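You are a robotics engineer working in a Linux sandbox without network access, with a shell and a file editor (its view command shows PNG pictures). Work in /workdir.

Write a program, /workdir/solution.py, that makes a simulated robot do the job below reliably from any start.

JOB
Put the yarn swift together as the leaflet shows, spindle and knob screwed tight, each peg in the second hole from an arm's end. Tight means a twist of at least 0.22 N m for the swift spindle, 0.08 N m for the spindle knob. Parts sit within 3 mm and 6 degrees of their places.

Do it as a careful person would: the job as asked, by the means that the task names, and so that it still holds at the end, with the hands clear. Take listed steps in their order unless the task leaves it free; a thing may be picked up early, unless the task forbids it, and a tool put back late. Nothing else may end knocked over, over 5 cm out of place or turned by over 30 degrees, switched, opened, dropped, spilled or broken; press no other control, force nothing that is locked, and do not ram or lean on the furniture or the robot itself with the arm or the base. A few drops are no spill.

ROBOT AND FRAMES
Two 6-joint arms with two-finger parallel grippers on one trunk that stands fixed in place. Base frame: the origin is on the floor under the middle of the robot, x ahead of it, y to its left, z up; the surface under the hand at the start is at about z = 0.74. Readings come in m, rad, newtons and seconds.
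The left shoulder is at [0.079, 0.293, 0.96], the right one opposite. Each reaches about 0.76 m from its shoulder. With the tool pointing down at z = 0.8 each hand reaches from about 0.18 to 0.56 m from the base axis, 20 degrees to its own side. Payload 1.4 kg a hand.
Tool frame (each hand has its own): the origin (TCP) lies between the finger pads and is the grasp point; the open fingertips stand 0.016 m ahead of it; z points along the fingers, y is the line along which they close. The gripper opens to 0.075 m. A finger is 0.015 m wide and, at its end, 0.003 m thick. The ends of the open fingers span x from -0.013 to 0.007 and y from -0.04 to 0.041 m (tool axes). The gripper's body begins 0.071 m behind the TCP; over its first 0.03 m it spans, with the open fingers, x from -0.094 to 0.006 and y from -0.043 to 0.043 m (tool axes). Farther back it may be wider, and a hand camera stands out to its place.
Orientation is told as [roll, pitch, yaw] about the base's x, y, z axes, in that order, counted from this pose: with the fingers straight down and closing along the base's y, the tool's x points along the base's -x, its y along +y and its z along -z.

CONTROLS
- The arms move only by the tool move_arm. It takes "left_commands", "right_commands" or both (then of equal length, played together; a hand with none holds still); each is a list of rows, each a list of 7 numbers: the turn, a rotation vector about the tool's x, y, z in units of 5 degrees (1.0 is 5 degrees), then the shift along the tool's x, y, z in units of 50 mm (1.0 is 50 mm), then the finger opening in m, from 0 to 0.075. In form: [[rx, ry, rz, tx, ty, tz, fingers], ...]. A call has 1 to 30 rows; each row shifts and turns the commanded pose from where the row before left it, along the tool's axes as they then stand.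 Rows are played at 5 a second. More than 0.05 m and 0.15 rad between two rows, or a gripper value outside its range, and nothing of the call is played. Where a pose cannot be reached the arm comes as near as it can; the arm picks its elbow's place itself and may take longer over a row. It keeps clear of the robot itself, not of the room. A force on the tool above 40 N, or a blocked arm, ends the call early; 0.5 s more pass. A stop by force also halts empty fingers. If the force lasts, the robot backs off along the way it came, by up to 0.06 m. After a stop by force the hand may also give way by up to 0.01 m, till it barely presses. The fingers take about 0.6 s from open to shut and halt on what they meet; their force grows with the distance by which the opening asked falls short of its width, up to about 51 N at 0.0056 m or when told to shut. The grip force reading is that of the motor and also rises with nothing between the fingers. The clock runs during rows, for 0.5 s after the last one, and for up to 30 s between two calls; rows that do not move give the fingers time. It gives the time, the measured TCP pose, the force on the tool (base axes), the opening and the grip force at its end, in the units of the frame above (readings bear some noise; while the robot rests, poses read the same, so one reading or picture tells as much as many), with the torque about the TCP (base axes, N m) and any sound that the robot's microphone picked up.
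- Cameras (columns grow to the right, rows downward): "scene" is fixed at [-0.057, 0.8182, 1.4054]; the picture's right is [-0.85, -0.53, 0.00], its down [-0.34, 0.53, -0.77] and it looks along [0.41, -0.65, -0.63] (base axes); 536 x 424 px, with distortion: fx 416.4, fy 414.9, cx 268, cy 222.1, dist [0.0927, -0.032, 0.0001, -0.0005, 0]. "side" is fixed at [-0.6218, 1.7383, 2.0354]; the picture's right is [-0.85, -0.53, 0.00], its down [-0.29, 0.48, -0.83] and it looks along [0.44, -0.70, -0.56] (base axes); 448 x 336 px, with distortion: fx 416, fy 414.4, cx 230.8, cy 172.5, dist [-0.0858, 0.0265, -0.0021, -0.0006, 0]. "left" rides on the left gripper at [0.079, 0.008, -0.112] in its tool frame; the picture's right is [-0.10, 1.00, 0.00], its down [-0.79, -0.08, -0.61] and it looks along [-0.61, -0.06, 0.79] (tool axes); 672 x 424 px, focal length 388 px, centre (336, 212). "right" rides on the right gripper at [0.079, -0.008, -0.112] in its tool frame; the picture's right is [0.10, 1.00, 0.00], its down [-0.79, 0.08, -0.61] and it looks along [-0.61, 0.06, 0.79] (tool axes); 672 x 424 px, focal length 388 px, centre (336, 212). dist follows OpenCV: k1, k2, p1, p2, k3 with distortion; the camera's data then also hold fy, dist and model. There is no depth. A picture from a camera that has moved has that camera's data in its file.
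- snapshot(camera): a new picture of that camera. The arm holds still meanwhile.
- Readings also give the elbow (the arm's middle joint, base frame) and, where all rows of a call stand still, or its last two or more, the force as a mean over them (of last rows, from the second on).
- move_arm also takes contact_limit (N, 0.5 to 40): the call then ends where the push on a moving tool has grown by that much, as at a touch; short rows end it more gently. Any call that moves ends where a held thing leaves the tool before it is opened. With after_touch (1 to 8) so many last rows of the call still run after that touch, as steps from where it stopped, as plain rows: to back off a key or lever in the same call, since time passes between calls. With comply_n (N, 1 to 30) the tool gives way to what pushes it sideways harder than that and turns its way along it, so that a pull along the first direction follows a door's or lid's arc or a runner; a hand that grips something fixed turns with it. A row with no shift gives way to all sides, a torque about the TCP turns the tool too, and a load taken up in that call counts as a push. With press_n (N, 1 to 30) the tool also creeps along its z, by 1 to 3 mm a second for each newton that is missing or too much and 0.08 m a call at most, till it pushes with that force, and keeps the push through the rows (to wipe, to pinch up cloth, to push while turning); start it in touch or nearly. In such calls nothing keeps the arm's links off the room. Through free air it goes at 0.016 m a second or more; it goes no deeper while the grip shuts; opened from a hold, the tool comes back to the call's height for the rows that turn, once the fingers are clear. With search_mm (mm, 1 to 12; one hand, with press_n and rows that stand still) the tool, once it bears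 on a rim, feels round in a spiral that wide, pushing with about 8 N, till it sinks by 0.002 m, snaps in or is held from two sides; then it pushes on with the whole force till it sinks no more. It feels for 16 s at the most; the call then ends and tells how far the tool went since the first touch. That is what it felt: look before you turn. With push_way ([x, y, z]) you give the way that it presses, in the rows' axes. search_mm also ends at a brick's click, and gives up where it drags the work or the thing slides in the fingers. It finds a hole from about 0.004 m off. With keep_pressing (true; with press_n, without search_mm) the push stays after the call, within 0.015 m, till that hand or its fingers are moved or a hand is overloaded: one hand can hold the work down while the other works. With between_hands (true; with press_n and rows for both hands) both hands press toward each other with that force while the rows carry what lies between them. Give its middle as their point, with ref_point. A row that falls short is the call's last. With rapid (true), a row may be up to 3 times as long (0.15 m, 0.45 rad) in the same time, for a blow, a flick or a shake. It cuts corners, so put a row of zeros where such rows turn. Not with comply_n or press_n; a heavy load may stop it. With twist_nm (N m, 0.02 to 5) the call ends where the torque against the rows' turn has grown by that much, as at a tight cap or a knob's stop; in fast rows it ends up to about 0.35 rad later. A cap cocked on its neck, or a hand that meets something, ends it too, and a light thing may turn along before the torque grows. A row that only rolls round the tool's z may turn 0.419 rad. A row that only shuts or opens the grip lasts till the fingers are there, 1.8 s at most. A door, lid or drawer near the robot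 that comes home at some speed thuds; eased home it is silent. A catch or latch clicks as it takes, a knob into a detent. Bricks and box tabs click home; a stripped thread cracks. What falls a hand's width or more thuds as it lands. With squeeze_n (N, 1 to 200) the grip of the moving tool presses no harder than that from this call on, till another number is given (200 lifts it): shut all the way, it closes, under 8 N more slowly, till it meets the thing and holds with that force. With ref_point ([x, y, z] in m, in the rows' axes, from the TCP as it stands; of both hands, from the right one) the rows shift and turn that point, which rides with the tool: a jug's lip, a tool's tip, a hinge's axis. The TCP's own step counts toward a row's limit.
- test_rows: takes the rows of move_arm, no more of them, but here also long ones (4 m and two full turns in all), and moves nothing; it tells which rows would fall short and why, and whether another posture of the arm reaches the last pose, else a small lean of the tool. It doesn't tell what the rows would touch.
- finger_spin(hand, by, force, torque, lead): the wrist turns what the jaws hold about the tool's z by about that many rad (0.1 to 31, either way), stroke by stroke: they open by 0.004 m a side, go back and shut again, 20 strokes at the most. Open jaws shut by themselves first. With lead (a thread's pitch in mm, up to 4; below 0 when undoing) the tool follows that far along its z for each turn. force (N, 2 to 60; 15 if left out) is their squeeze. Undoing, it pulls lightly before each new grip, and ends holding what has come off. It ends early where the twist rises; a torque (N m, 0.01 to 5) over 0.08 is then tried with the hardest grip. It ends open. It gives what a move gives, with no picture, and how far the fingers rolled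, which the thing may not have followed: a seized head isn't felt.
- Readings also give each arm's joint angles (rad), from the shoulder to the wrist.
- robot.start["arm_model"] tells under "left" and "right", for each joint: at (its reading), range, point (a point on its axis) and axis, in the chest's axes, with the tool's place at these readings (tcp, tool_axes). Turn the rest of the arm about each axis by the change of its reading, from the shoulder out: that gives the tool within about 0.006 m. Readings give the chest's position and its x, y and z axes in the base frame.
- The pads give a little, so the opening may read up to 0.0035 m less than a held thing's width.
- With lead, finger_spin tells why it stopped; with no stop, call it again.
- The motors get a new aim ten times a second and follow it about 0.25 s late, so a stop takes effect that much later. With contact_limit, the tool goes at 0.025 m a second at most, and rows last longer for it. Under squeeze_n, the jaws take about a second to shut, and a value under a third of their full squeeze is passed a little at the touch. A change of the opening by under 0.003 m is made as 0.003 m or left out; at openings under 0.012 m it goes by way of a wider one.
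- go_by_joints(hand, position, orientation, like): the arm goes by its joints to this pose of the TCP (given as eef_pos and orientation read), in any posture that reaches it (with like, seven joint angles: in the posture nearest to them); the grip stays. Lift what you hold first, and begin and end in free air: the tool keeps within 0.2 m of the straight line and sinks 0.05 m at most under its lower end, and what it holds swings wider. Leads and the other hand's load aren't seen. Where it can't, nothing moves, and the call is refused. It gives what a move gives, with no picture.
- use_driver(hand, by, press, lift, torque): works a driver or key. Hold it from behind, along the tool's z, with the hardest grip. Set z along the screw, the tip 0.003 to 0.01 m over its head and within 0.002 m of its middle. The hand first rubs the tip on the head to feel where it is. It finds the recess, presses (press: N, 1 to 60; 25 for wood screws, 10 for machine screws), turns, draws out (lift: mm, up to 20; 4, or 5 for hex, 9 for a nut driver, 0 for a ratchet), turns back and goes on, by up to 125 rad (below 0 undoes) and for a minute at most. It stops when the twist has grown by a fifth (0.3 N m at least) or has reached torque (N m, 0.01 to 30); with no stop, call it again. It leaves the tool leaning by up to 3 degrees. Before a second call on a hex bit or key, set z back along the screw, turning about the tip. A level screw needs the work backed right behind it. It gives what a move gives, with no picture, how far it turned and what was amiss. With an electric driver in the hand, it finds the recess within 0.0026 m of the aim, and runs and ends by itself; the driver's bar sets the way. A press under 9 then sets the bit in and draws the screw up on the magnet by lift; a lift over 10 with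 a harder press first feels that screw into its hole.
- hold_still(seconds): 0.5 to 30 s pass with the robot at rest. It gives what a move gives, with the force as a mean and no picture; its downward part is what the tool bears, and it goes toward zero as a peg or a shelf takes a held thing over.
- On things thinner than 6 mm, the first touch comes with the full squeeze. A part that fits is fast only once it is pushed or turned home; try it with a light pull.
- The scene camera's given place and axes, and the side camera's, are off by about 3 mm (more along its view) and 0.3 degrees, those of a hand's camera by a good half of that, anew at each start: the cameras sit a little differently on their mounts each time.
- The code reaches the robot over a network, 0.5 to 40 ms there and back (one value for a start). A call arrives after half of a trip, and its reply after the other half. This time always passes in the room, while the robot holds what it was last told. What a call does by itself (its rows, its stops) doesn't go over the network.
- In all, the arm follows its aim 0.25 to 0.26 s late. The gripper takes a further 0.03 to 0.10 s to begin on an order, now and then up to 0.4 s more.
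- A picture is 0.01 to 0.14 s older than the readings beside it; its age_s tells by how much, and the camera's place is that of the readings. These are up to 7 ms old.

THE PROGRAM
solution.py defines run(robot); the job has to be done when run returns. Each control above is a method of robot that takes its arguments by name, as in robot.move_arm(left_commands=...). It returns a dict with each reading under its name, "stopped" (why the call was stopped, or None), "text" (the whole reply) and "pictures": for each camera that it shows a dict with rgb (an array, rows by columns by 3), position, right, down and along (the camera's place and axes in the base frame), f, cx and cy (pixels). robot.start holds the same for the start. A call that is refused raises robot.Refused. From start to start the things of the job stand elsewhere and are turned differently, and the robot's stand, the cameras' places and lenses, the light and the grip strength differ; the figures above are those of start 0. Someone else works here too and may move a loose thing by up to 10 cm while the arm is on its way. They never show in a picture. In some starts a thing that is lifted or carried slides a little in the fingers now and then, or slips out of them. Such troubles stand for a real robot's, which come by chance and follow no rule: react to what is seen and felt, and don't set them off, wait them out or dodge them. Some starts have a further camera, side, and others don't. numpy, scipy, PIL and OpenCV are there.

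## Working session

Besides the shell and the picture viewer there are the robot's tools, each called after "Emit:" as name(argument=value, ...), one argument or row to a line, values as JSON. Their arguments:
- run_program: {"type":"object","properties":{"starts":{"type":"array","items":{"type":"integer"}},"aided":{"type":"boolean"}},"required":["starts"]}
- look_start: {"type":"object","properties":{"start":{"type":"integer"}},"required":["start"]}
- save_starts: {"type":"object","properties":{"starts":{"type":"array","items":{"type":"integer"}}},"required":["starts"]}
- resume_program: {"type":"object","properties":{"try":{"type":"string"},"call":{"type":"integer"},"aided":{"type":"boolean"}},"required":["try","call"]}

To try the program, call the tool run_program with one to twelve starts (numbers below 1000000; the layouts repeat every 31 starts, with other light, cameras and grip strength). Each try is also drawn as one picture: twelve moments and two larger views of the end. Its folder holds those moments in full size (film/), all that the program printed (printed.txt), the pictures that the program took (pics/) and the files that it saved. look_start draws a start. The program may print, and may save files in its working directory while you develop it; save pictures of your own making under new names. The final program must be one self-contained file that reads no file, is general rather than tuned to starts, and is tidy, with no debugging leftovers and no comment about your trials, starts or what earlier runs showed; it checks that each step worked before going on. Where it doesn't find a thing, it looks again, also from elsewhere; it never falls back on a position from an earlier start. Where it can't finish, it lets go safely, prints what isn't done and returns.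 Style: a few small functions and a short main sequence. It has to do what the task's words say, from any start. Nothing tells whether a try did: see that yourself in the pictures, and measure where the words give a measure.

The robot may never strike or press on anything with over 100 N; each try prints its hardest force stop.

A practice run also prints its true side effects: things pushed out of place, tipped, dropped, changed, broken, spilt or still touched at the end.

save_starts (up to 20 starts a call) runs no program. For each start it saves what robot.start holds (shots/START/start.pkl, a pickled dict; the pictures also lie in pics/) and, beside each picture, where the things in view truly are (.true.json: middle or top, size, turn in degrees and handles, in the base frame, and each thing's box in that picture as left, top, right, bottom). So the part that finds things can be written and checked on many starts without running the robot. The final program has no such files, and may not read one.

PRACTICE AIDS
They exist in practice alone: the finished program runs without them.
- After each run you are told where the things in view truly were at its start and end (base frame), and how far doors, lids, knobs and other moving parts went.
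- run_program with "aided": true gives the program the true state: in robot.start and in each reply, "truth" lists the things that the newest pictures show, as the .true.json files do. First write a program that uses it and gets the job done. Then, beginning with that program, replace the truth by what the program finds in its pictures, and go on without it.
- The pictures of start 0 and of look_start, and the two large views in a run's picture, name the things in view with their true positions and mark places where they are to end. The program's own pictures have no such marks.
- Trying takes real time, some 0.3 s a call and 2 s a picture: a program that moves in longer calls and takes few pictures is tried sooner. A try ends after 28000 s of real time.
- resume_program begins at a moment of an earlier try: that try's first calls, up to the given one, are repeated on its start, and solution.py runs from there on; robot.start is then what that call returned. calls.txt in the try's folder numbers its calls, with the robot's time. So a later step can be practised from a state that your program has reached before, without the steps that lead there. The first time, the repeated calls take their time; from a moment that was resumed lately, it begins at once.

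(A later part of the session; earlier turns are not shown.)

```bash
cd /workdir && cat src/j_fit.py
```

```text
# ---------------------------------------------------------------- fitting parts

class Joint(NamedTuple):
    """Where a part goes on its base."""
    base: Thing
    seat: np.ndarray
    entry: float  # how far above its seat the part begins to engage
    mouth: float = 0.0  # where on the part's axis that happens
    male: bool = False
    rest: float = 0.0  # how far above its seat it stays until it is screwed down


def height(thing, joint):
    return (inv(joint.base.T @ joint.seat) @ thing.T)[2, 3]


def sits(thing, joint):
    x, y, z = (inv(joint.seat) @ thing.local)[:3, 3]
    return thing.carrier is joint.base and np.hypot(x, y) < 0.01 and z < joint.rest + (0.006 if thing.name == "peg" else 0.003)


class Fit:
    """The held part over its seat. Places are in mm from where it begins to engage, leans in degrees, pushes in N."""

    def __init__(self, bench, hand, joint):
        self.bench, self.hand, self.thing, self.joint = bench, hand, hand.held, joint
        goal = best_variant(bench, hand, raised(joint.base.T @ joint.seat, joint.rest), joint.entry + 0.02)
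        self.seat = inv(joint.base.T) @ raised(goal, -joint.rest)
        tool = goal @ inv(self.thing.local)
        ahead = unit(np.cross(tool[:3, 1], Z))
        ahead *= -1 if is_bar(self.thing) and ahead @ (tool - goal)[:3, 3] < -0.01 else 1
        self.axes = np.column_stack([ahead, np.cross(Z, ahead), Z])
        self.pitch, self.level, self.tip = np.arctan2(-tool[2, 0], -tool[2, 2]), None, None
        P('>> fit', self.thing.name, hand.name, round(self.pitch, 2), hand.joints(tool).round(2))  #D

    def part(self, place, lean=(0, 0), yaw=0):
        T = moved(self.joint.base.T @ self.seat, self.axes @ place / 1000 + Z * self.joint.entry)
        turn = np.cross(Z, self.axes[:, :2] @ lean) + Z * yaw
        return moved(T, turn=np.radians(turn), about=apply(T, Z * self.joint.mouth))

    def tool(self, *where):
        return self.part(*where) @ inv(self.thing.local)

    @property
    def place(self):
        mouth = Z * self.joint.mouth
        return (apply(self.thing.T, mouth) - apply(self.part((0, 0, 0)), mouth)) @ self.axes * 1000

    def play(self, *steps):
        """Each step is a place, then a lean, a push and a yaw if there are any."""
        def command(place, lean=(0, 0), push=(0, 0, 0), yaw=0):
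            mouth = apply(self.part(place), Z * self.joint.mouth)
            return self.hand.pushing(self.tool(place, lean, yaw), self.axes @ push, mouth)
        self.hand.play([command(*step) for step in steps])

    @property
    def sunk(self):
        """How far the part is above the level at which it was felt to rest, by the arm's readings alone; else as it is seen."""
        if self.level is None:
            return self.place[2]
        now, then = (apply(self.hand.arm.true(read), self.tip)[2] for read in (self.hand.arm.read, self.level))
        return (now - then) * 1000

    def look(self, shaken=0.0):
        """Look again, as the base may have moved. True if that is seen."""
        self.bench.shake(self.joint.base, shaken)
        seen = must_see(self.bench, self.hand, self.joint.base)
        if seen.get(self.thing) is False and self.place[2] > 3:
            pivots = [moved(self.thing.local, turn=Y * turn, about=0.005 * Z) for turn in np.linspace(-0.45, 0.45, 19)]
            self.bench.regain(self.hand, pivots, 70)
        return seen.get(self.joint.base)

    def hover(self, aside=0):
        """Bring the part over its place, first to one side if it would hide that."""
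        travel(self.bench, self.hand, self.tool((0, -aside, 16)))
        self.look(1)
        self.hand.trim()
        self.hand.go(self.tool((0, 0, 12)), self.tool((0, 0, 7)))
        self.look()
        self.hand.trim()

    def back_off(self, *where):
        self.hand.go(raised(self.hand.T, 0.01 - self.place[2] / 1000), self.tool(*where), stride=0.012)

    def peck(self, u, v, gain, depths=(-2, -1)):
        """Lift the part clear and set it down lightly. It comes down the same way each time, so its error can be learnt."""
        hand, yaw = self.hand, 3 * is_bar(self.thing)
        self.play(*[[(u, v, h), (0, 0), (0, 0, 0), yaw * max(h - 6, 0) / 10] for h in (16, 16, 10, 6, 3, 0, *depths[:-1])],
                  [(u, v, depths[-1]), (0, 0), (0, 0, -2)])
        error = gap(hand.T, self.tool((u, v, self.place[2])))
        P('>> peck', self.thing.name, np.round([u, v], 1), self.place.round(1), np.degrees(error[3:] @ self.axes).round(1))  #D
        hand.lag = np.clip(hand.lag + gain * error * [1, 1, 0, 0.5, 0.5, 1], -MOST_LAG, MOST_LAG)

    def rests(self):
        """Take in that the part rests on its base's face. This corrects its range, which the camera judges poorly."""
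        thing, belief, error = self.thing, self.bench.belief, self.place[2] / 1000
        sight = unit(thing.local[:3, 3] - self.hand.camera.local[:3, 3])
        belief.loosen(thing, [np.r_[sight * min(abs(error), 0.006), 0, 0, 0]])
        belief.observe(thing, self.joint.base, raised(thing.T, -error), np.diag([0, 0, 0.0003 ** -2, 0, 0, 0]))

    def feel(self):
        """Touch down beside the hole, to find the level of its mouth."""
        for _ in range(4):
            self.peck(0, 6, 0.8)
            self.look(1)
            error = self.place[2]
            P('>> feel', self.place.round(1))  #D
            self.level, self.tip = self.hand.arm.read, apply(self.thing.local, Z * self.joint.mouth)
            self.bench.shake(self.joint.base, abs(error) / 4)
            self.rests()
            if error > -2.5:
                return
        raise Trouble(f"the {self.thing.name} finds nothing to rest on")

    def press(self, step, stuck):
        """Press the part down by that much while rocking it, after stirring it if it is stuck; then look."""
        u, v, top = self.place
        end = max(top - step, (self.joint.rest - self.joint.entry) * 1000)
        stir = [[(u, v, top), (0, 0), (-3 * np.cos(a), 3 * np.sin(a), -1.5)] for a in np.arange(9) * np.pi / 4]
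        press = [[(u, v, h), (np.cos(2 * k), np.sin(2 * k)), (0, 0, -0.7)]
                 for k, h in enumerate(np.linspace(top, end, int(abs(top - end) / 4) + 2))]
        self.play(*[[(u, v, top + 2)], *stir] * int(stuck), *press, [(u, v, end), (0, 0), (0, 0, -3)], [(u, v, end)])
        self.look(1)

    def push_home(self):
        """Press the part down in growing steps. True if it is well in."""
        depth, stuck = (self.joint.rest - self.joint.entry) * 1000, False
        for step in (4, 8, 16, 16, 16, 16, 16):
            sunk = self.sunk
            self.press(step, stuck)
            P('>> home', self.place.round(1), round(depth, 1), round(self.sunk, 1))  #D
            stuck = self.sunk > sunk - 1.2
            if norm(self.place[:2]) > 6 or stuck and self.sunk > -2.5:
                return False
            if max(self.place[2], self.sunk) < min(depth + 3, depth / 2):
                return True
        return max(self.place[2], self.sunk) < -7 and self.thing.name != "upper arm"


class PegFit(Fit):
    """The arms tip under a peg, and that is not always seen. So what tells that the peg goes in is that its tenon vanishes."""

    def look(self, shaken=0.0):
        self.bench.belief.loosen(self.joint.base, ROCK * shaken)
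        return super().look(shaken)

    @property
    def shown(self):
        """The share of the tenon that is in sight. Where the peg's foot hides it anyway, this goes by the peg's place."""
        length, whole = tenon_shown(self.bench.view, self.thing)
        return length / whole if whole > 2.3 else 1 + self.place[2] / 10

    def push_home(self):
        stuck = False
        for step in (4, 8, 8, 8, 8, 8):
            shown, sunk = self.shown, self.sunk
            self.press(step, stuck)
            P('>> home', self.place.round(1), round(self.shown, 2))  #D
            stuck = self.shown > shown - 0.12 and (self.sunk > sunk - 1.2 or self.shown > 0.6)
            if self.shown > 0.6 and (stuck and step > 4 or norm(self.place[:2]) > 6) or norm(self.place[:2]) > 15:
                return False
            if self.shown < 0.22 and (self.sunk < -11 or shown < 0.22 and step > 4):
                return True
        return self.shown < 0.4


class Chances:
    """Where the hole may be, about the place where it is seen, after the tries so far."""

    def __init__(self, fit):
        self.spots = np.dstack(np.meshgrid(*[np.arange(-24, 25) / 4] * 2, indexing="ij"))
        offsets = (self.spots - [GRIPS[fit.thing.name].aim, 0]) / [1.7 + 3 * max(fit.pitch, 0) * (fit.thing.name != "peg"), 1.3]
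        self.chance = (1 + (offsets ** 2).sum(2)) ** -3

    def best(self):
        return self.spots[np.unravel_index(cv2.GaussianBlur(self.chance, (0, 0), 3).argmax(), self.chance.shape)]

    def missed(self, place):
        self.chance *= 1 - 0.8 * np.exp(-((self.spots - place[:2]) ** 2).sum(2) ** 2)


def cross_lap(bench, hand, joint):
    """Lay the held foot into the other's notch: tilted, so that first one pair of walls and then the other find each other.

    While it slides to the second wall its raised edge has to be just clear of the lower foot; the tries differ in that height.
    It slides away from the shoulder, as the soft arm keeps its height better that way.
    """
    fit, hold = Fit(bench, hand, joint), hand.held.local
    fit.axes[:, 1] *= np.copysign(1, fit.axes[:, 1] @ (joint.base.p - shoulder(hand.sign)))
    travel(bench, hand, fit.tool((4, -26, 17), (7, 0)))
    for attempt, h in enumerate((-10, -8.5, -11.5, -7.5)):
        fit.look(2 * (attempt > 0))
        if off_site(bench, 0.03) or norm(gap(hold, fit.thing.local)[3:]) > 0.12:
            break
        hand.trim()
        hand.go(fit.tool((4, -12, 8), (7, 0)))
        fit.look()
        hand.trim()
        fit.play([(4, -12, 3), (7, 0)], [(4, -12, -2.5), (7, 0)], [(2, -12, -2.5), (7, 0)],
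                 [(0, -12, -2.5), (7, 0), (-1, 0, 0)], [(0, -12, -5), (4, 3), (-1, 0, -0.5)],
                 [(0, -12, -8), (1, 6), (-1, 0, -1)], [(0, -11, h), (0, 10), (-0.5, 0, -1)], [(0, -10, h), (0, 11)])
        P('>> lap1', h, fit.place.round(1))  #D
        if fit.place[2] < -2.5:
            h += (h - fit.place[2]) / 2
            fit.play([(0, -5, h), (0, 11), (0, 0.7, 0)], [(0, 0, h), (0, 10), (0, 1.4, 0)], [(0, 1, h), (0, 8), (0, 2, 0)],
                     [(0, 2, h), (0, 6), (0, 2, 0)], [(0, 2.5, h - 2), (0, 5), (0, 2, -0.5)],
                     [(0, 3, -15), (0, 4), (0, 2, -1.5)], [(0, 3, -19), (0, 1), (0, 1.5, -3)],
                     [(0, 3, -21), (0, 0), (0, 0, -4)])
            bench.shake(joint.base, 6)
            if fit.place[2] < -14:
                bench.belief.pin(fit.thing, joint.base, fit.seat, [0.0007, 0.0007, 1, 1, 1, 0.01])
                fit.play(*[[(0, 0, -21), (lean, lean), (0, 0, -push)] for lean, push in ((1, 7), (-1, 7), (0, 1))])
            bench.look(hand)
            P('>> lap2', fit.place.round(1))  #D
            if height(fit.thing, joint) < 0.003:
                return
        fit.back_off((4, -26, 17), (7, 0))
    empty(bench, hand)
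    raise Trouble("the feet do not go into each other")


def plug(bench, hand, joint):
    """Put the held part's tenon into its hole, or its hole on the pin. Each try goes where the hole is then likeliest to be."""
    fit = Fit(bench, hand, joint)
    chances = Chances(fit)
    for _ in range(4):
        fit.hover(aside=25 * (not joint.male))
        fit.feel()
        for _ in range(10):
            fit.peck(*chances.best(), 0.5)
            fit.look(0.5)
            P('>>   then', fit.place.round(1), round(fit.sunk, 1))  #D
            if abs(fit.sunk) < 0.5:
                fit.rests()
            chances.missed(fit.place)
            if min(fit.sunk, fit.place[2] + 1.8) < -0.5 and norm(fit.place[:2]) < 4.5 and fit.push_home():
                return
        fit.back_off((0, 0, 16))
    empty(bench, hand)
    raise Trouble(f"the {fit.thing.name} does not go in")


def stick_in(bench, hand, joint):
    """Put the held peg into its hole. After a miss the arms swing back level and may have spun, so they are looked at anew."""
    fit = PegFit(bench, hand, joint)
    chances, arms = Chances(fit), [bench.parts["lower arm"], bench.parts["upper arm"]]
    fit.hover()
    untouched = [arm.local for arm in arms]
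    for _ in range(14):
        fit.peck(*chances.best(), 0.6, depths=(-3, -6, -8))
        seen = fit.look(2)
        P('>>   then', fit.place.round(1), round(fit.shown, 2))  #D
        if fit.shown < 0.58 or fit.place[2] < -1.5 and norm(fit.place[:2]) < 4.5:
            if fit.push_home():
                return
        elif seen and fit.place[2] > -4:
            fit.rests()
        chances.missed(fit.place)
        hand.go(raised(hand.T, 0.034))
        for arm, local in zip(arms, untouched):
            arm.local = moved(local, turn=Z * gap(local, arm.local)[5])
        fit.look(1)
        P('>>   top', fit.place.round(1))  #D
    raise Trouble("the peg does not go in")


# ---------------------------------------------------------------- screwing

LEAD = 0.00125 / (2 * np.pi)


class Screwing:
    """A hand that turns a part clockwise on its thread. Angles count from where a stroke begins."""

    def __init__(self, bench, hand, thing, joint, hold):
        self.bench, self.hand, self.thing, self.joint, self.width = bench, hand, thing, joint, GRIPS[thing.name].width
        runs = clockwise_runs(cost(hand, variants(thing, thing.T) @ hold, obstacles(bench, thing), self.width + 0.016))
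        self.start, self.span = TURNS[runs.argmax()], TURNS[max(runs.max() - 1, 0)]
        self.hold = pose(R=rot(Z * self.start)) @ hold

    @property
    def angle(self):
        return wrap(heading((self.thing.T @ self.hold)[:3, 1]) - heading(self.hand.T[:3, 1]) - 2) + 2

    def path(self, end, press):
        poses = [self.thing.T @ pose(R=rot(-Z * angle)) @ self.hold
                 for angle in np.linspace(self.angle, end, int(abs(end - self.angle) / 0.39) + 2)]
        return [self.hand.pushing(T, -Z * press, self.thing.p) for T in poses]

    def turn(self, end, press):
        """Turn on to that angle while pressing down. Gives the twist that is left at the end."""
        hand, thing, start = self.hand, self.thing, self.angle
        hand.lag = np.zeros(6)
        hand.play(self.path(end, press)[not hand.grip:], grip=0.0 if hand.grip else None, rapid=True)
        if abs(hand.opening - self.width) > 0.004:
            raise Trouble(f"the fingers have lost the {thing.name}")
        thing.local = raised(thing.local, -np.clip(LEAD * (self.angle - start), 0, max(height(thing, self.joint), 0)))
        return hand.reply[hand.name + "_ft_torque"][2]

    def release(self):
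        self.hand.play(self.path(self.angle + 0.02, 0)[1:])
        self.bench.belief.loosen(self.thing.chain[-1], SLIDE * [1, 1, 1, 1, 1, 3])
        self.bench.belief.loosen(self.thing, [0.0001, 0.0001, 0.0002, 0.002, 0.002, 0])

    def back(self):
        """Let go, turn back to where the strokes begin, and look."""
        self.release()
        self.hand.play(self.path(0, 0)[1:], grip=self.width + 0.014, rapid=True)
        must_see(self.bench, self.hand, self.thing)
        NOTE(self.bench, 'turned', self.thing, self.joint.base.T @ self.joint.seat)  #D

    def tighten(self, torque):
        """Long strokes bring the part near its seat. Then it is felt for; pressing keeps the feet from turning along.

        Late in a stroke the fingers may bind, so the twist counts only soon after a fresh grip.
        """
        resisted, aim, tight = 0, self.angle, False
        for _ in range(200):
            if tight or aim + (0.04 if resisted else 0.14) > self.span + 0.02:
                self.back()
                resisted, aim = min(resisted, 3), 0
            free_turn = (height(self.thing, self.joint) - 0.0013) / LEAD
            aim += 0.04 if resisted else np.clip(free_turn, 0.14, max(self.span - aim, 0.14))
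            twist = self.turn(aim, min(4 + 4 * resisted, 14) if self.joint.male else 3)
            P('>> twist', round(aim, 2), round(self.angle, 2), twist, '%.1f' % (height(self.thing, self.joint) * 1000), self.hand.force, self.hand.arm.read[2, 3])  #D
            tight = resisted and twist > torque * (1 if resisted < 8 else 0.75)
            if tight and aim < 0.6:
                return
            resisted = resisted + 1 if twist > 0.12 else max(min(resisted, 3) - 1, 0)
        raise Trouble(f"the {self.thing.name} does not get tight")


def screw(bench, thing, joint, torque):
    """Screw a part that sits on its thread till it resists with that torque."""
    locate(bench, thing)
    ways = [Way(0, pitch, 0, GRIPS[thing.name].width) for pitch in (0, 0.15)]
    options = [(Screwing(bench, hand, thing, joint, inv(thing.T) @ grasp(thing, way)), way)
               for way in ways for hand in bench.hands]
    screwing, way = max(options, key=lambda option: option[0].span - option[1].pitch)
    hand = screwing.hand
    P('>> screw', hand.name, way.pitch, screwing.span)  #D
    reach_for(bench, hand, thing, way._replace(yaw=screwing.start))
    screwing.tighten(torque)
    screwing.release()
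    hand.fingers(way.opening)
    withdraw(bench, hand)
    NOTE(bench, 'tight', thing, joint.base.T @ joint.seat)  #D
    if abs(height(thing, joint)) > 0.003:
        raise Trouble(f"the {thing.name} is tight, but not on its seat")
    bench.belief.put(thing, joint.seat, RATTLE * [1, 1, 1, 1, 1, 0], joint.base)


def seat(bench, hand, joint):
    """The held part is on its base: it rides on that from now on."""
    thing, hand.held = hand.held, None
    local, above = inv(joint.base.T) @ thing.T, max(height(thing, joint) - joint.rest, 0)
    T = min(variants(thing, joint.seat), key=lambda T: norm(gap(T, local)[3:])) if is_bar(thing) else joint.seat
    spins = thing.name == "lower arm"
    spread = [0.0003, 0.0003, 0.0015 + above / 2, 0.01, 0.01, 0.03 if spins else 0.005 * is_bar(thing)]
    bench.belief.put(thing, moved(T, Z * (joint.rest + above / 3), Z * gap(T, local)[5] * spins), spread, joint.base)


def mount(bench, thing, joint, fit=plug):
    """Fetch a part, fit it, and see that it sits."""
    locate(bench, joint.base)
    if thing.name != "upper foot":
        bench.site = bench.parts["lower foot"].T
    elif off_site(bench, 0.03):
        lay_foot(bench)
    hand = fetch(bench, thing, joint.base.T @ raised(joint.seat, joint.rest), joint.entry + 0.02)
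    fit(bench, hand, joint)
    seat(bench, hand, joint)
    if thing.name == "knob":
        screwing = Screwing(bench, hand, thing, joint, inv(thing.T) @ hand.T)
        screwing.turn(screwing.span, 3)
        screwing.release()
    hand.fingers(hand.opening + 0.014)
    bench.shake(joint.base, 2)
    if not withdraw(bench, hand).get(thing) or not sits(thing, joint):
        verify(bench, thing)
    NOTE(bench, 'left', thing, joint.base.T @ joint.seat)  #D
    if not sits(thing, joint):
        raise Trouble(f"the {thing.name} does not sit as it should")


# ---------------------------------------------------------------- the arms and their pegs

def turn_arms(bench, angle, within):
    """Swing the mounted arms round by that angle, guiding one of them between the half-open fingers."""
    lower, spindle = bench.parts["lower arm"], bench.parts["spindle"]
    goal = heading(lower.local[:3, 0]) + angle
    for _ in range(5):
        angle = wrap(goal - heading(lower.local[:3, 0]))
        if abs(angle) < within:
            return
        turns = np.linspace(0, angle, int(abs(angle) / 0.1) + 2)
        riders = [thing for thing in bench.things if lower in thing.chain]
        fixed, best = obstacles(bench, *riders), (-np.inf,)
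        for arm in filter(is_bar, riders):
            for value, hand, way in pickups([hand for hand in bench.hands if not hand.held], arm, obstacles(bench, arm)):
                if abs(way.offset) > 0.06 and not way.lean:
                    poses = np.array([moved(grasp(arm, way), turn=Z * turn, about=spindle.p) for turn in turns])
                    count = np.argmin(np.r_[cost(hand, poses, fixed, way.opening) < 3, False])
                    best = max(best, (12 * count / len(turns) - value, count, arm, hand, way), key=lambda option: option[0])
        if np.isinf(best[0]) or best[1] < 2:
            break
        _, count, arm, hand, way = best
        P('>> turn', round(angle, 2), round(turns[count - 1], 2), arm.name, hand.name, np.round(way, 2))  #D
        reach_for(bench, hand, arm, way)
        hand.fingers(way.width + 0.003)
        start, local = grasp(arm, way), lower.local
        arc = [moved(start, turn=Z * turn, about=spindle.p) for turn in turns[1:count]]
        hand.go(*arc)
        hand.settle(arc[-1], 0.002)
        lower.local = moved(local, turn=Z * gap(start, hand.T)[5])
        bench.shake(lower, 2)
        hand.fingers(way.opening)
        withdraw(bench, hand)
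        NOTE(bench, 'turned', lower, bench.parts['upper foot'].T)  #D
    for hand in bench.hands:
        empty(bench, hand)
    raise Trouble("the arms can't be turned")


def free_holes(bench, holes):
    """The holes that have no peg yet. A peg that was lost and is found standing in one of them counts."""
    for thing in [bench.parts["lower arm"], *bench.pegs]:
        locate(bench, thing)
    for peg, hole in itertools.product(bench.pegs, holes):
        if peg.carrier is None and not lies(peg) and norm(peg.p - (hole.base.T @ hole.seat)[:3, 3]) < 0.012:
            bench.belief.put(peg, hole.seat, 4 * RATTLE, hole.base)
    return [hole for hole in holes if not any(sits(peg, hole) for peg in bench.pegs)]


def set_peg(bench, holes, number):
    """Put the next peg in. If the free holes are hard to reach, first turn the arms."""
    lower, free = bench.parts["lower arm"], free_holes(bench, holes)
    if len(holes) - len(free) >= number:
        return
    loose = [peg for peg in bench.pegs if not any(sits(peg, hole) for hole in holes)]
    on_arms = [peg for peg in loose if lies(peg) and peg.p[2] > lower.p[2]]
    pegs = [hand.held for hand in bench.hands if hand.held] or on_arms or loose
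    plans, local = [], lower.local
    options = {peg: pickups(bench.hands, peg, obstacles(bench, peg)) for peg in pegs}
    for angle, extra in ((0, 0), (np.pi, 2.5), (np.pi / 2, 3.5), (-np.pi / 2, 3.5), (0.8, 4), (-0.8, 4)):
        lower.local = moved(local, turn=Z * angle)
        for peg in pegs if not plans or min(plans)[0] > extra + 2 else ():
            relief = obstacles(bench, peg)
            for hole in free:
                if peg.carrier in bench.hands:
                    total = delivery(peg.carrier, peg, inv(peg.local), hole.base.T @ hole.seat, 0.03, relief).min()
                else:
                    total = plan_move(options[peg], peg, hole.base.T @ hole.seat, 0.03, relief)[0]
                plans.append((min(total, 99) + extra, len(plans), angle, peg, hole))
    lower.local = local
    _, _, angle, peg, hole = min(plans)
    P('>> peg', round(min(plans)[0], 1), angle)  #D
    turn_arms(bench, angle, 0.12)
    mount(bench, peg, hole, stick_in)


def square_up(bench, holes):
    """Look at the whole swift, and bring the arms over the feet as the leaflet shows them."""
    lower = bench.parts["lower arm"]
    for _ in range(6):
        seen = look_at(bench, lower.p)
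        for peg in bench.pegs:
            if seen.get(peg) is False:
                verify(bench, peg)
        angle = wrap(heading(bench.parts["upper foot"].T[:3, 0]) - heading(lower.T[:3, 0]), np.pi)
        P('>> square', round(angle, 3), {t.name: s for t, s in seen.items()})  #D
        if free_holes(bench, holes):
            set_peg(bench, holes, len(holes))
        elif abs(angle) < 0.07:
            return
        else:
            turn_arms(bench, angle, 0.05)
    raise Trouble("the arms are not over the feet")
```

```bash
cd /workdir && cat src/g_bench.py src/k_main.py
```

```text
# ---------------------------------------------------------------- the bench: what is on it, and keeping track of that

class Kind(NamedTuple):
    """A kind of thing, and the patch of colour by which it is found."""
    shape: Shape
    colour: int
    patch: tuple  # its length and width
    rests: tuple  # the poses in which the thing may be, with the patch's middle over the origin


def flat(height):
    return pose(Z * (TABLE + height))


def on_side(height, shift=0.0):
    return pose((shift, 0, TABLE + height), rot(Y * np.pi / 2))


KINDS = {"leaflet": Kind(LEAFLET, WHITE, (0.02, 0.42), [pose((-0.01, 0, TABLE))]),
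         "block": Kind(BLOCK, WOOD, (0.19, 0.11), [flat(0.015)]),
         "lower arm": Kind(ANY_ARM, WOOD, (0.4, 0.032), [flat(0.008)]),
         "upper arm": Kind(ANY_ARM, WOOD, (0.4, 0.032), [flat(0.008)]),
         "lower foot": Kind(ANY_FOOT, WOOD, (0.28, 0.044), [flat(0.012)]),
         "upper foot": Kind(ANY_FOOT, WOOD, (0.28, 0.044), [flat(0.012)]),
         "knob": Kind(KNOB, RED, (0.028, 0.028), [flat(0.0115)]),
         "ring": Kind(RING, WHITE, (0.024, 0.024), [flat(0.005)]),
         "spindle": Kind(SPINDLE, BROWN, (0.03, 0.03), [flat(0.055), on_side(0.017, 0.009)]),
         "peg": Kind(PEG, BROWN, (0.09, 0.012), [on_side(0.0078 + top) for top in (0, 0.03, 0.082)])}
TURNS_TO_TRY = {"peg": (0, np.pi), "block": (0, np.pi), "lower foot": (0, np.pi / 2)}
PEG_HOLES = [pose((x, y, 0.05)) for x in (0.015, 0.07) for y in (-0.028, 0.028)]

# How things tend to move on their carriers: on the table, in the fingers, on their seats, and the arms on the ring.
SLIDE = np.array([0.001, 0.001, 0.0001, 0.001, 0.001, 0.01])
SLIP = np.array([0.001, 0.0001, 0.001, 0.004, 0.02, 0.002])
RATTLE = np.array([0.0002, 0.0002, 0.0005, 0.004, 0.004, 0.002])
SPIN = np.array([0.0001, 0.0001, 0.0002, 0.006, 0.006, 0.02])
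ROCK = np.array([0, 0, 0, 0.02, 0.02, 0])


def play(thing):
    if thing.carrier is None:
        return SLIDE * ([1, 1, 1, 20, 20, 4] if lies(thing) else 1)
    return SLIP if isinstance(thing.carrier, Hand) else SPIN if thing.name == "lower arm" else RATTLE


def is_bar(thing):
    return thing.shape.radius > 0.12


def lies(thing):
    return abs(thing.T[2, 2]) < 0.6


def on_edge(thing):
    return is_bar(thing) and lies(thing)


def patches(plan, size):
    """The likeliest few places and yaws of a patch of that size, in a plan that is 1 on its colour and -1 on the table."""
    yaws = np.arange(-18, 18) * np.pi / 36 if size[0] != size[1] else [0]
    span = np.arange(-(n := int(max(size) / 2 / STEP) + 9), n + 1) * STEP
    x, y = np.meshgrid(span, span, indexing="ij")
    scores = []
    for c, s in zip(np.cos(yaws), np.sin(yaws)):
        beyond = np.maximum(np.abs(c * x + s * y) - size[0] / 2, np.abs(c * y - s * x) - size[1] / 2)
        inside, around = (cv2.filter2D(plan, -1, part / part.sum(), borderType=cv2.BORDER_CONSTANT)
                          for part in (beyond < 0, np.abs(beyond - 0.018) < 0.007))
        scores.append((inside > 0.35) * (inside - around))
    best, which = np.max(scores, 0), np.argmax(scores, 0)
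    for _ in range(3):
        cell = np.unravel_index(best.argmax(), best.shape)
        if best[cell] > 0.6:
            yield pose((*PLAN[cell], 0), rot(Z * yaws[which[cell]]))
        best[np.linalg.norm(PLAN - PLAN[cell], axis=2) < 0.02 + max(size) / 4] = 0


def levelled(T, rest):
    """The pose nearest to T in which a thing rests like that."""
    axis = 2 if abs(rest[2, 2]) < 0.6 else 0
    return pose((*T[:2, 3], rest[2, 3]), rot(Z * heading(T[:3, axis])) @ rest[:3, :3])


def propped(T, shape, eye):
    """Poses in which a bar that looks as if it lay flat at T may lie partly on something else."""
    ends = apply(T, np.outer((-1, 1), X) * shape.radius)
    for rises, roll in (((5, 5), 0.2), ((5, 5), -0.2), ((0, 28), 0), ((28, 0), 0), ((0, 55), 0), ((55, 0), 0), ((20, 20), 0)):
        a, b = ends + (eye - ends) * np.array(rises)[:, None] / 1000 / (eye - ends)[:, 2:]
        along, across = unit(b - a), unit(np.cross(Z, b - a))
        yield pose((a + b) / 2, rot(along * roll) @ np.column_stack([along, across, np.cross(along, across)]))


def one_hole_on(view, arm, others, found):
    """An arm's holes repeat, so it may be believed to lie one hole off. Move it by that if it then fits far better."""
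    for slide in (pose(-0.04 * X), pose(0.04 * X)):
        better = view.fit(Thing(arm.name, arm.shape, found.T @ slide), others, 4 * LEEWAY)
        if better and better.quality > found.quality + 0.3:
            P('>> one hole on', arm.name, round(found.quality, 2), round(better.quality, 2))  #D
            arm.local = arm.local @ slide
            return better
    return found


class Bench:
    """The hands, the things on the table, and what the cameras have told about them."""

    def __init__(self, robot):
        self.robot, self.belief, self.view = robot, Belief(), None
        self.hands = [Hand(robot, side, self.belief) for side in ("left", "right")]
        self.parts = {name: self.belief.enter(Thing(name, kind.shape), SLIDE) for name, kind in KINDS.items() if name != "peg"}
        self.pegs = [self.belief.enter(Thing("peg", PEG, hole, self.parts["block"]), 3 * RATTLE) for hole in PEG_HOLES]
        self.stand, self.lost = Thing("stand", STAND), list(self.parts.values())
        self.table, self.site, self.missed = np.zeros(PLAN.shape[:2], np.uint8), None, None
        self.scene = Thing("camera", local=stated_pose(robot.start["pictures"]["scene"]))
        self.belief.enter(self.scene, [0.004] * 3 + [0.005] * 3)
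        for hand in self.hands:
            view = View(robot.start["pictures"][hand.name], hand.camera)
            self.sight(view, Thing("fingers", finger_outline(hand.sign), carrier=hand), [])

    @property
    def things(self):
        """All things whose place is known."""
        return [thing for thing in [*self.parts.values(), *self.pegs] if thing.chain[-1] not in self.lost]

    def around(self, thing):
        return [other for other in self.things + self.hands + [self.stand] if other is not thing]

    def forget(self, thing):
        self.belief.hand_over(thing, None)
        self.lost += [thing] * (thing not in self.lost)

    def shake(self, thing, size):
        """The thing, or whatever it stands on, may have moved."""
        for link in thing.chain:
            if link.name in KINDS:
                self.belief.loosen(link, play(link) * size)

    def sight(self, view, thing, others):
        """Fit the thing to the picture. True if it is seen, False if it is not where it should be, None if hidden."""
        found = view.fit(thing, others, 2 * self.belief.doubt(thing, view.camera) + LEEWAY)
        if found is None:
            return None
        if found.quality < 0.8:
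            known = self.belief.P.copy()
            self.shake(thing, 3)
            again = view.fit(thing, others, 2 * self.belief.doubt(thing, view.camera) + LEEWAY)
            found, self.belief.P = again if again and again.quality > found.quality + 0.1 else found, known
        if found.quality < 0.7 and thing.name.endswith("arm") and thing.carrier is None:
            found = one_hole_on(view, thing, others, found)
        for size in (0.5, 1, 2, 4, 0) if found.quality > 0.55 + min(12 * norm(found.T[:3, 3] - thing.p), 0.25) else ():
            if self.belief.surprise(thing, view.camera, found.T, found.information) < 12:
                self.belief.observe(thing, view.camera, found.T, found.information)
                return True
            self.belief.loosen(view.camera.carrier, WOBBLE * min(size, 1))
            self.shake(thing, size)
        return False

    def align(self, view):
        """While an arm's error is still large, lay the edges of all things together on its picture."""
        middle = Thing("middle", local=pose(apply(view.camera.T, 0.35 * Z)))
        for _ in range(2):
            doubt, edges = self.belief.doubt(middle, view.camera), []
            for thing in self.things:
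                edges.append(view.edges(thing, self.around(thing)))
                edges[-1][0][:, :3] = apply(thing.T, edges[-1][0][:, :3]) - middle.p
            if np.trace(doubt[:3, :3]) > 0.012 ** 2 and sum(len(rows) for rows, _, _ in edges) > 80:
                step = view.search(middle, [np.concatenate(part) for part in zip(*edges)], doubt)
                self.belief.observe(middle, view.camera, moved(middle.T, step[:3], step[3:]), 4 * np.linalg.inv(doubt))

    def follow(self, view, arm):
        """The mounted arms spin freely: try this one at every turn."""
        lower = self.parts["lower arm"]
        start, best = lower.local, (0.75, None)
        for turn in np.arange(-7, 8) * (0.11 if self.parts["upper arm"].carrier is lower else 0.21):
            lower.local = moved(start, turn=Z * turn)
            doubt = 2 * self.belief.doubt(arm, view.camera) + LEEWAY + np.diag([0] * 5 + [0.003])
            found = view.fit(arm, self.around(arm), doubt)
            if found and found.count > 60 and found.quality > best[0]:
                best = (found.quality, moved(lower.local, turn=Z * gap(arm.T, found.T)[5]))
        lower.local = start if best[1] is None else best[1]
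        self.belief.loosen(lower, SPIN)

    def turn_block(self, view):
        """The block looks the same both ways round: turn it if more of its pegs are then where they should be."""
        block, counts = self.parts["block"], []
        ways = [block.local, block.local @ pose(R=rot(Z * np.pi))]
        for block.local in ways:
            fits = [view.fit(peg, self.around(peg), 2 * self.belief.doubt(peg, view.camera) + LEEWAY) for peg in self.pegs]
            counts.append(sum(found.quality > 0.7 and found.count > 25 for found in fits if found))
        P('>> turn block', counts)  #D
        block.local = ways[int(counts[1] > counts[0] + 1)]

    def regain(self, hand, trials, edges):
        """The held thing may have moved between the pads: try it at these poses there, and keep one that fits far better."""
        thing, start, fits = hand.held, hand.held.local, []
        doubt = LEEWAY + both(hand.T) @ np.diag((2 * SLIP) ** 2) @ both(hand.T).T
        for thing.local in [*trials, start]:
            fits.append(self.view.fit(thing, self.around(thing), doubt))
        best = max([found for found in fits if found and found.count > edges], key=lambda found: found.quality, default=None)
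        P('>> regain', thing.name, fits[-1] and round(fits[-1].quality, 2), best and (round(best.quality, 2), best.count, gap(thing.T, best.T).round(3).tolist()))  #D
        if best and best.quality > max(fits[-1].quality + 0.35 if fits[-1] else 0, 0.65):
            self.belief.put(thing, inv(hand.T) @ best.T, SLIP, hand)

    def look(self, hand):
        """Take a picture with this hand, and fit all known things to it."""
        self.view = view = hand.picture()
        lower, block, seen = self.parts["lower arm"], self.parts["block"], {}
        if hand.held:
            self.belief.loosen(hand.held, SLIP * 0.3)
        if lower.carrier is self.parts["spindle"]:
            self.belief.loosen(lower, SPIN * 0.5)
        if not hand.aligned:
            self.align(view)
        shown = {thing: len(view.edges(thing, [hand])[0]) for thing in self.things if thing.name != "leaflet"}
        for again in (False, True):
            for thing in sorted(shown, key=shown.get, reverse=True):
                if shown[thing] and seen.get(thing, False) is False:
                    if again and shown[thing] > 100 and is_bar(thing) and self.parts["spindle"] in thing.chain:
                        self.follow(view, thing)
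                    seen[thing] = self.sight(view, thing, self.around(thing))
            if not again and all(peg.carrier is block for peg in self.pegs) and False in map(seen.get, self.pegs):
                self.turn_block(view)
        hand.aligned |= sum(map(bool, seen.values())) > 1
        return seen

    def candidates(self, view, colours, thing):
        """Poses at which the picture has the thing's colour and no known thing accounts for it; each with its rest, if any."""
        kind, fallen = KINDS[thing.name], is_bar(thing) and thing.p[2] and view.camera is not self.scene
        image = colours[..., kind.colour] - colours[..., BLUE]
        for other in self.things:
            for _, corners in other.shape.hulls if KINDS[other.name].colour == kind.colour else ():
                pixels = view.project(apply(other.T, corners)).clip(-999, 1999).astype(np.int32)
                cv2.fillConvexPoly(image, cv2.convexHull(pixels), 0)
        if thing.name in ("peg", "spindle") and thing.p[2] and not lies(thing):
            yield thing.T, pose(Z * thing.p[2])
        relief = Relief(self.things)
        for rest in kind.rests:
            turns = TURNS_TO_TRY.get(thing.name, [0] if rest[2, 2] > 0.6 else np.arange(12) * np.pi / 6)
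            for place, turn in itertools.product(patches(view.from_above(image, rest[2, 3]), kind.patch), turns):
                if thing.name != "peg" or relief.bears(place @ rest, thing.shape.skin):
                    yield place @ pose(R=rot(Z * turn)) @ rest, rest
                if fallen and not turn:
                    yield from ((T, None) for T in propped(place @ rest, thing.shape, view.camera.p))
        if fallen:
            rest = on_side(kind.patch[1] / 2) @ pose(R=rot(Z * np.pi / 2))
            places = patches(view.from_above(image, rest[2, 3]), (0.02, kind.patch[0]))
            for place, slide, turn in itertools.product(places, (0, -0.028, 0.028), (0, np.pi)):
                yield place @ pose(Y * slide, rot(Z * turn)) @ rest, rest

    def find(self, view, thing):
        """Search the whole picture for a lost thing. The pegs tell which way round their block is."""
        colours, last, best = view.colours(), thing.local, (0.7, None)
        self.table |= view.from_above(colours[..., BLUE], TABLE) > 0.9
        riders = [other for other in [*self.parts.values(), *self.pegs] if thing in other.chain[1:]]
        for thing.local, rest in self.candidates(view, colours, thing):
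            spread = np.diag([0.007, 0.007, 0.001] + ([0.04, 0.04, 0.15] if lies(thing) and not is_bar(thing) else [0.005, 0.005, 0.04]))
            if rest is None:
                spread = np.diag([0.01, 0.007, 0.005, 0.1, 0.04, 0.04]) @ both(thing.T).T
            level = np.diag([0, 0, 1, 1, 1, 0])
            doubt = level @ self.belief.doubt(Thing("place", local=thing.T), view.camera) @ level + spread.T @ spread
            found = view.fit(thing, self.around(thing) + riders, doubt)
            if found and found.count > 20 and found.quality > 0.7 and eigh(found.information[:2, :2])[0][0] > 0.005 ** -2:
                score, lowest = found.quality - 0.08 * on_edge(thing), apply(found.T, thing.shape.skin)[:, 2].min()
                if rest is None:
                    score -= 0.08 + 15 * min(abs(lowest - TABLE), 0.006)
                if riders and thing.name == "block":
                    pegs = [apply(found.T @ peg.local, Z * z) for peg in riders for z in (-0.02, 0, 0.02)]
                    score += sample(colours[..., BROWN], view.project(np.array(pegs))).mean()
                elif riders:
                    score += abs(found.T[:3, 0] @ last[:3, 0]) / 2
                P('      cand', thing.name, rest is None, round(found.quality, 2), found.count, found.T[:3, 3].round(3).tolist(), np.degrees(found.T[2, :2]).round(1))  #D
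                best = max(best, (score, found, rest, spread), key=lambda entry: entry[0])
        thing.local = last
        if best[1]:
            _, found, rest, spread = best
            self.belief.put(thing, found.T if rest is None else levelled(found.T, rest), spread * [10, 10, 0.3, 1, 1, 5])
            self.belief.observe(thing, view.camera, found.T, found.information)
            self.lost.remove(thing)

    def search(self):
        """Search the last picture for whatever is lost."""
        for thing in list(self.lost):
            self.find(self.view, thing)

    def on_table(self, poses, points):
        """For each pose, whether all these points are over what was seen of the table's top."""
        top = cv2.morphologyEx(np.pad(self.table, 30), cv2.MORPH_CLOSE, np.ones((45, 45), np.uint8))[30:-30, 30:-30]
        cells = np.round((spread_out(poses, points)[..., :2] - PLAN[0, 0]) / STEP).astype(int).clip(0, np.array(top.shape) - 1)
        return top[cells[..., 0], cells[..., 1]].all(1)


# ---------------------------------------------------------------- the job

def recover(bench):
    """After a trouble: lift the hands off whatever they touch, and look for what was missed or dropped."""
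    for hand in bench.hands:
        if hand.slipped and hand.opening < 0.003:
            bench.forget(hand.held)
            hand.held = None
        elif hand.slipped:
            hand.width, bench.view = hand.opening, hand.picture()
            bench.regain(hand, [hand.held.local @ pose(Z * slide) for slide in np.linspace(-0.044, 0.044, 23)], 40)
        if hand.p[2] < TABLE + 0.18:
            hand.lag = np.zeros(6)
            with contextlib.suppress(Trouble):
                if not hand.held and hand.opening > 0.003:
                    hand.fingers(hand.opening + 0.014)
                lift(hand, 0.04)
    missed, bench.missed = bench.missed, None
    if missed:
        verify(bench, missed)


def persist(bench, step, *details):
    """Do a step, and after a trouble do it again; if that goes on, with a fresh grip."""
    for attempt in range(9):
        try:
            if attempt:
                recover(bench)
            for hand in bench.hands if attempt in (3, 6) else ():
                empty(bench, hand)
            return step(bench, *details)
        except (Trouble, ValueError, bench.robot.Refused) as trouble:
            print(f"{trouble}; trying again")
            P('TROUBLE', step.__name__, trouble); checkpoint(bench, 'trouble_%d' % bench.robot.n)  #D
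    raise Trouble("it failed too often")


def steps(bench):
    """The leaflet's steps: what each one is for, how it is done, and with what."""
    _, _, lower_arm, upper_arm, lower_foot, upper_foot, knob, ring, spindle = bench.parts.values()
    crosswise = rot(Z * np.pi / 2)
    in_foot = Joint(upper_foot, pose(Z * 0.0375), 0.0195, -0.045, male=True, rest=0.0075)
    on_top = Joint(spindle, pose(Z * 0.0452), 0.0113, -0.0115, rest=0.0072)
    holes = [Joint(arm, pose([x, 0, 0.043]), 0.014, -0.049, male=True) for arm in (lower_arm, upper_arm) for x in (-0.14, 0.14)]
    return [("laying the lower foot", lay_foot),
            ("crossing the feet", mount, upper_foot, Joint(lower_foot, pose(R=crosswise), 0.021), cross_lap),
            ("setting the spindle in", mount, spindle, in_foot),
            ("tightening the spindle", screw, spindle, in_foot, 0.42),
            ("putting the ring on", mount, ring, Joint(spindle, pose(Z * 0.0117), 0.0383, -0.005)),
            ("putting the lower arm on", mount, lower_arm, Joint(spindle, pose(Z * 0.0247), 0.0283, -0.008)),
            ("putting the upper arm on", mount, upper_arm, Joint(lower_arm, pose(R=crosswise), 0.0203)),
            ("putting the knob on", mount, knob, on_top),
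            ("tightening the knob", screw, knob, on_top, 0.22),
            *[(f"setting peg {number}", set_peg, holes, number) for number in range(1, 5)],
            ("squaring the arms up", square_up, holes)]


def stow(bench):
    for hand in bench.hands:
        empty(bench, hand)
    for hand in bench.hands:
        park(bench, hand)


def run(robot):
    robot = Rob(robot)  #D
    bench, to_do = Bench(robot), [("finding the parts",)]
    try:
        persist(bench, survey)
        versus(bench); checkpoint(bench, 'survey')  #D
        to_do = steps(bench)
        while to_do:
            persist(bench, *to_do[0][1:])
            checkpoint(bench, 'step%d' % (15 - len(to_do)))  #D
            del to_do[0]
        print("The yarn swift is together.")
    except Trouble:
        print("Not done: " + ", ".join(step[0] for step in to_do))
    try:
        persist(bench, stow)
    except Trouble:
        print("The hands could not be put away.")
```

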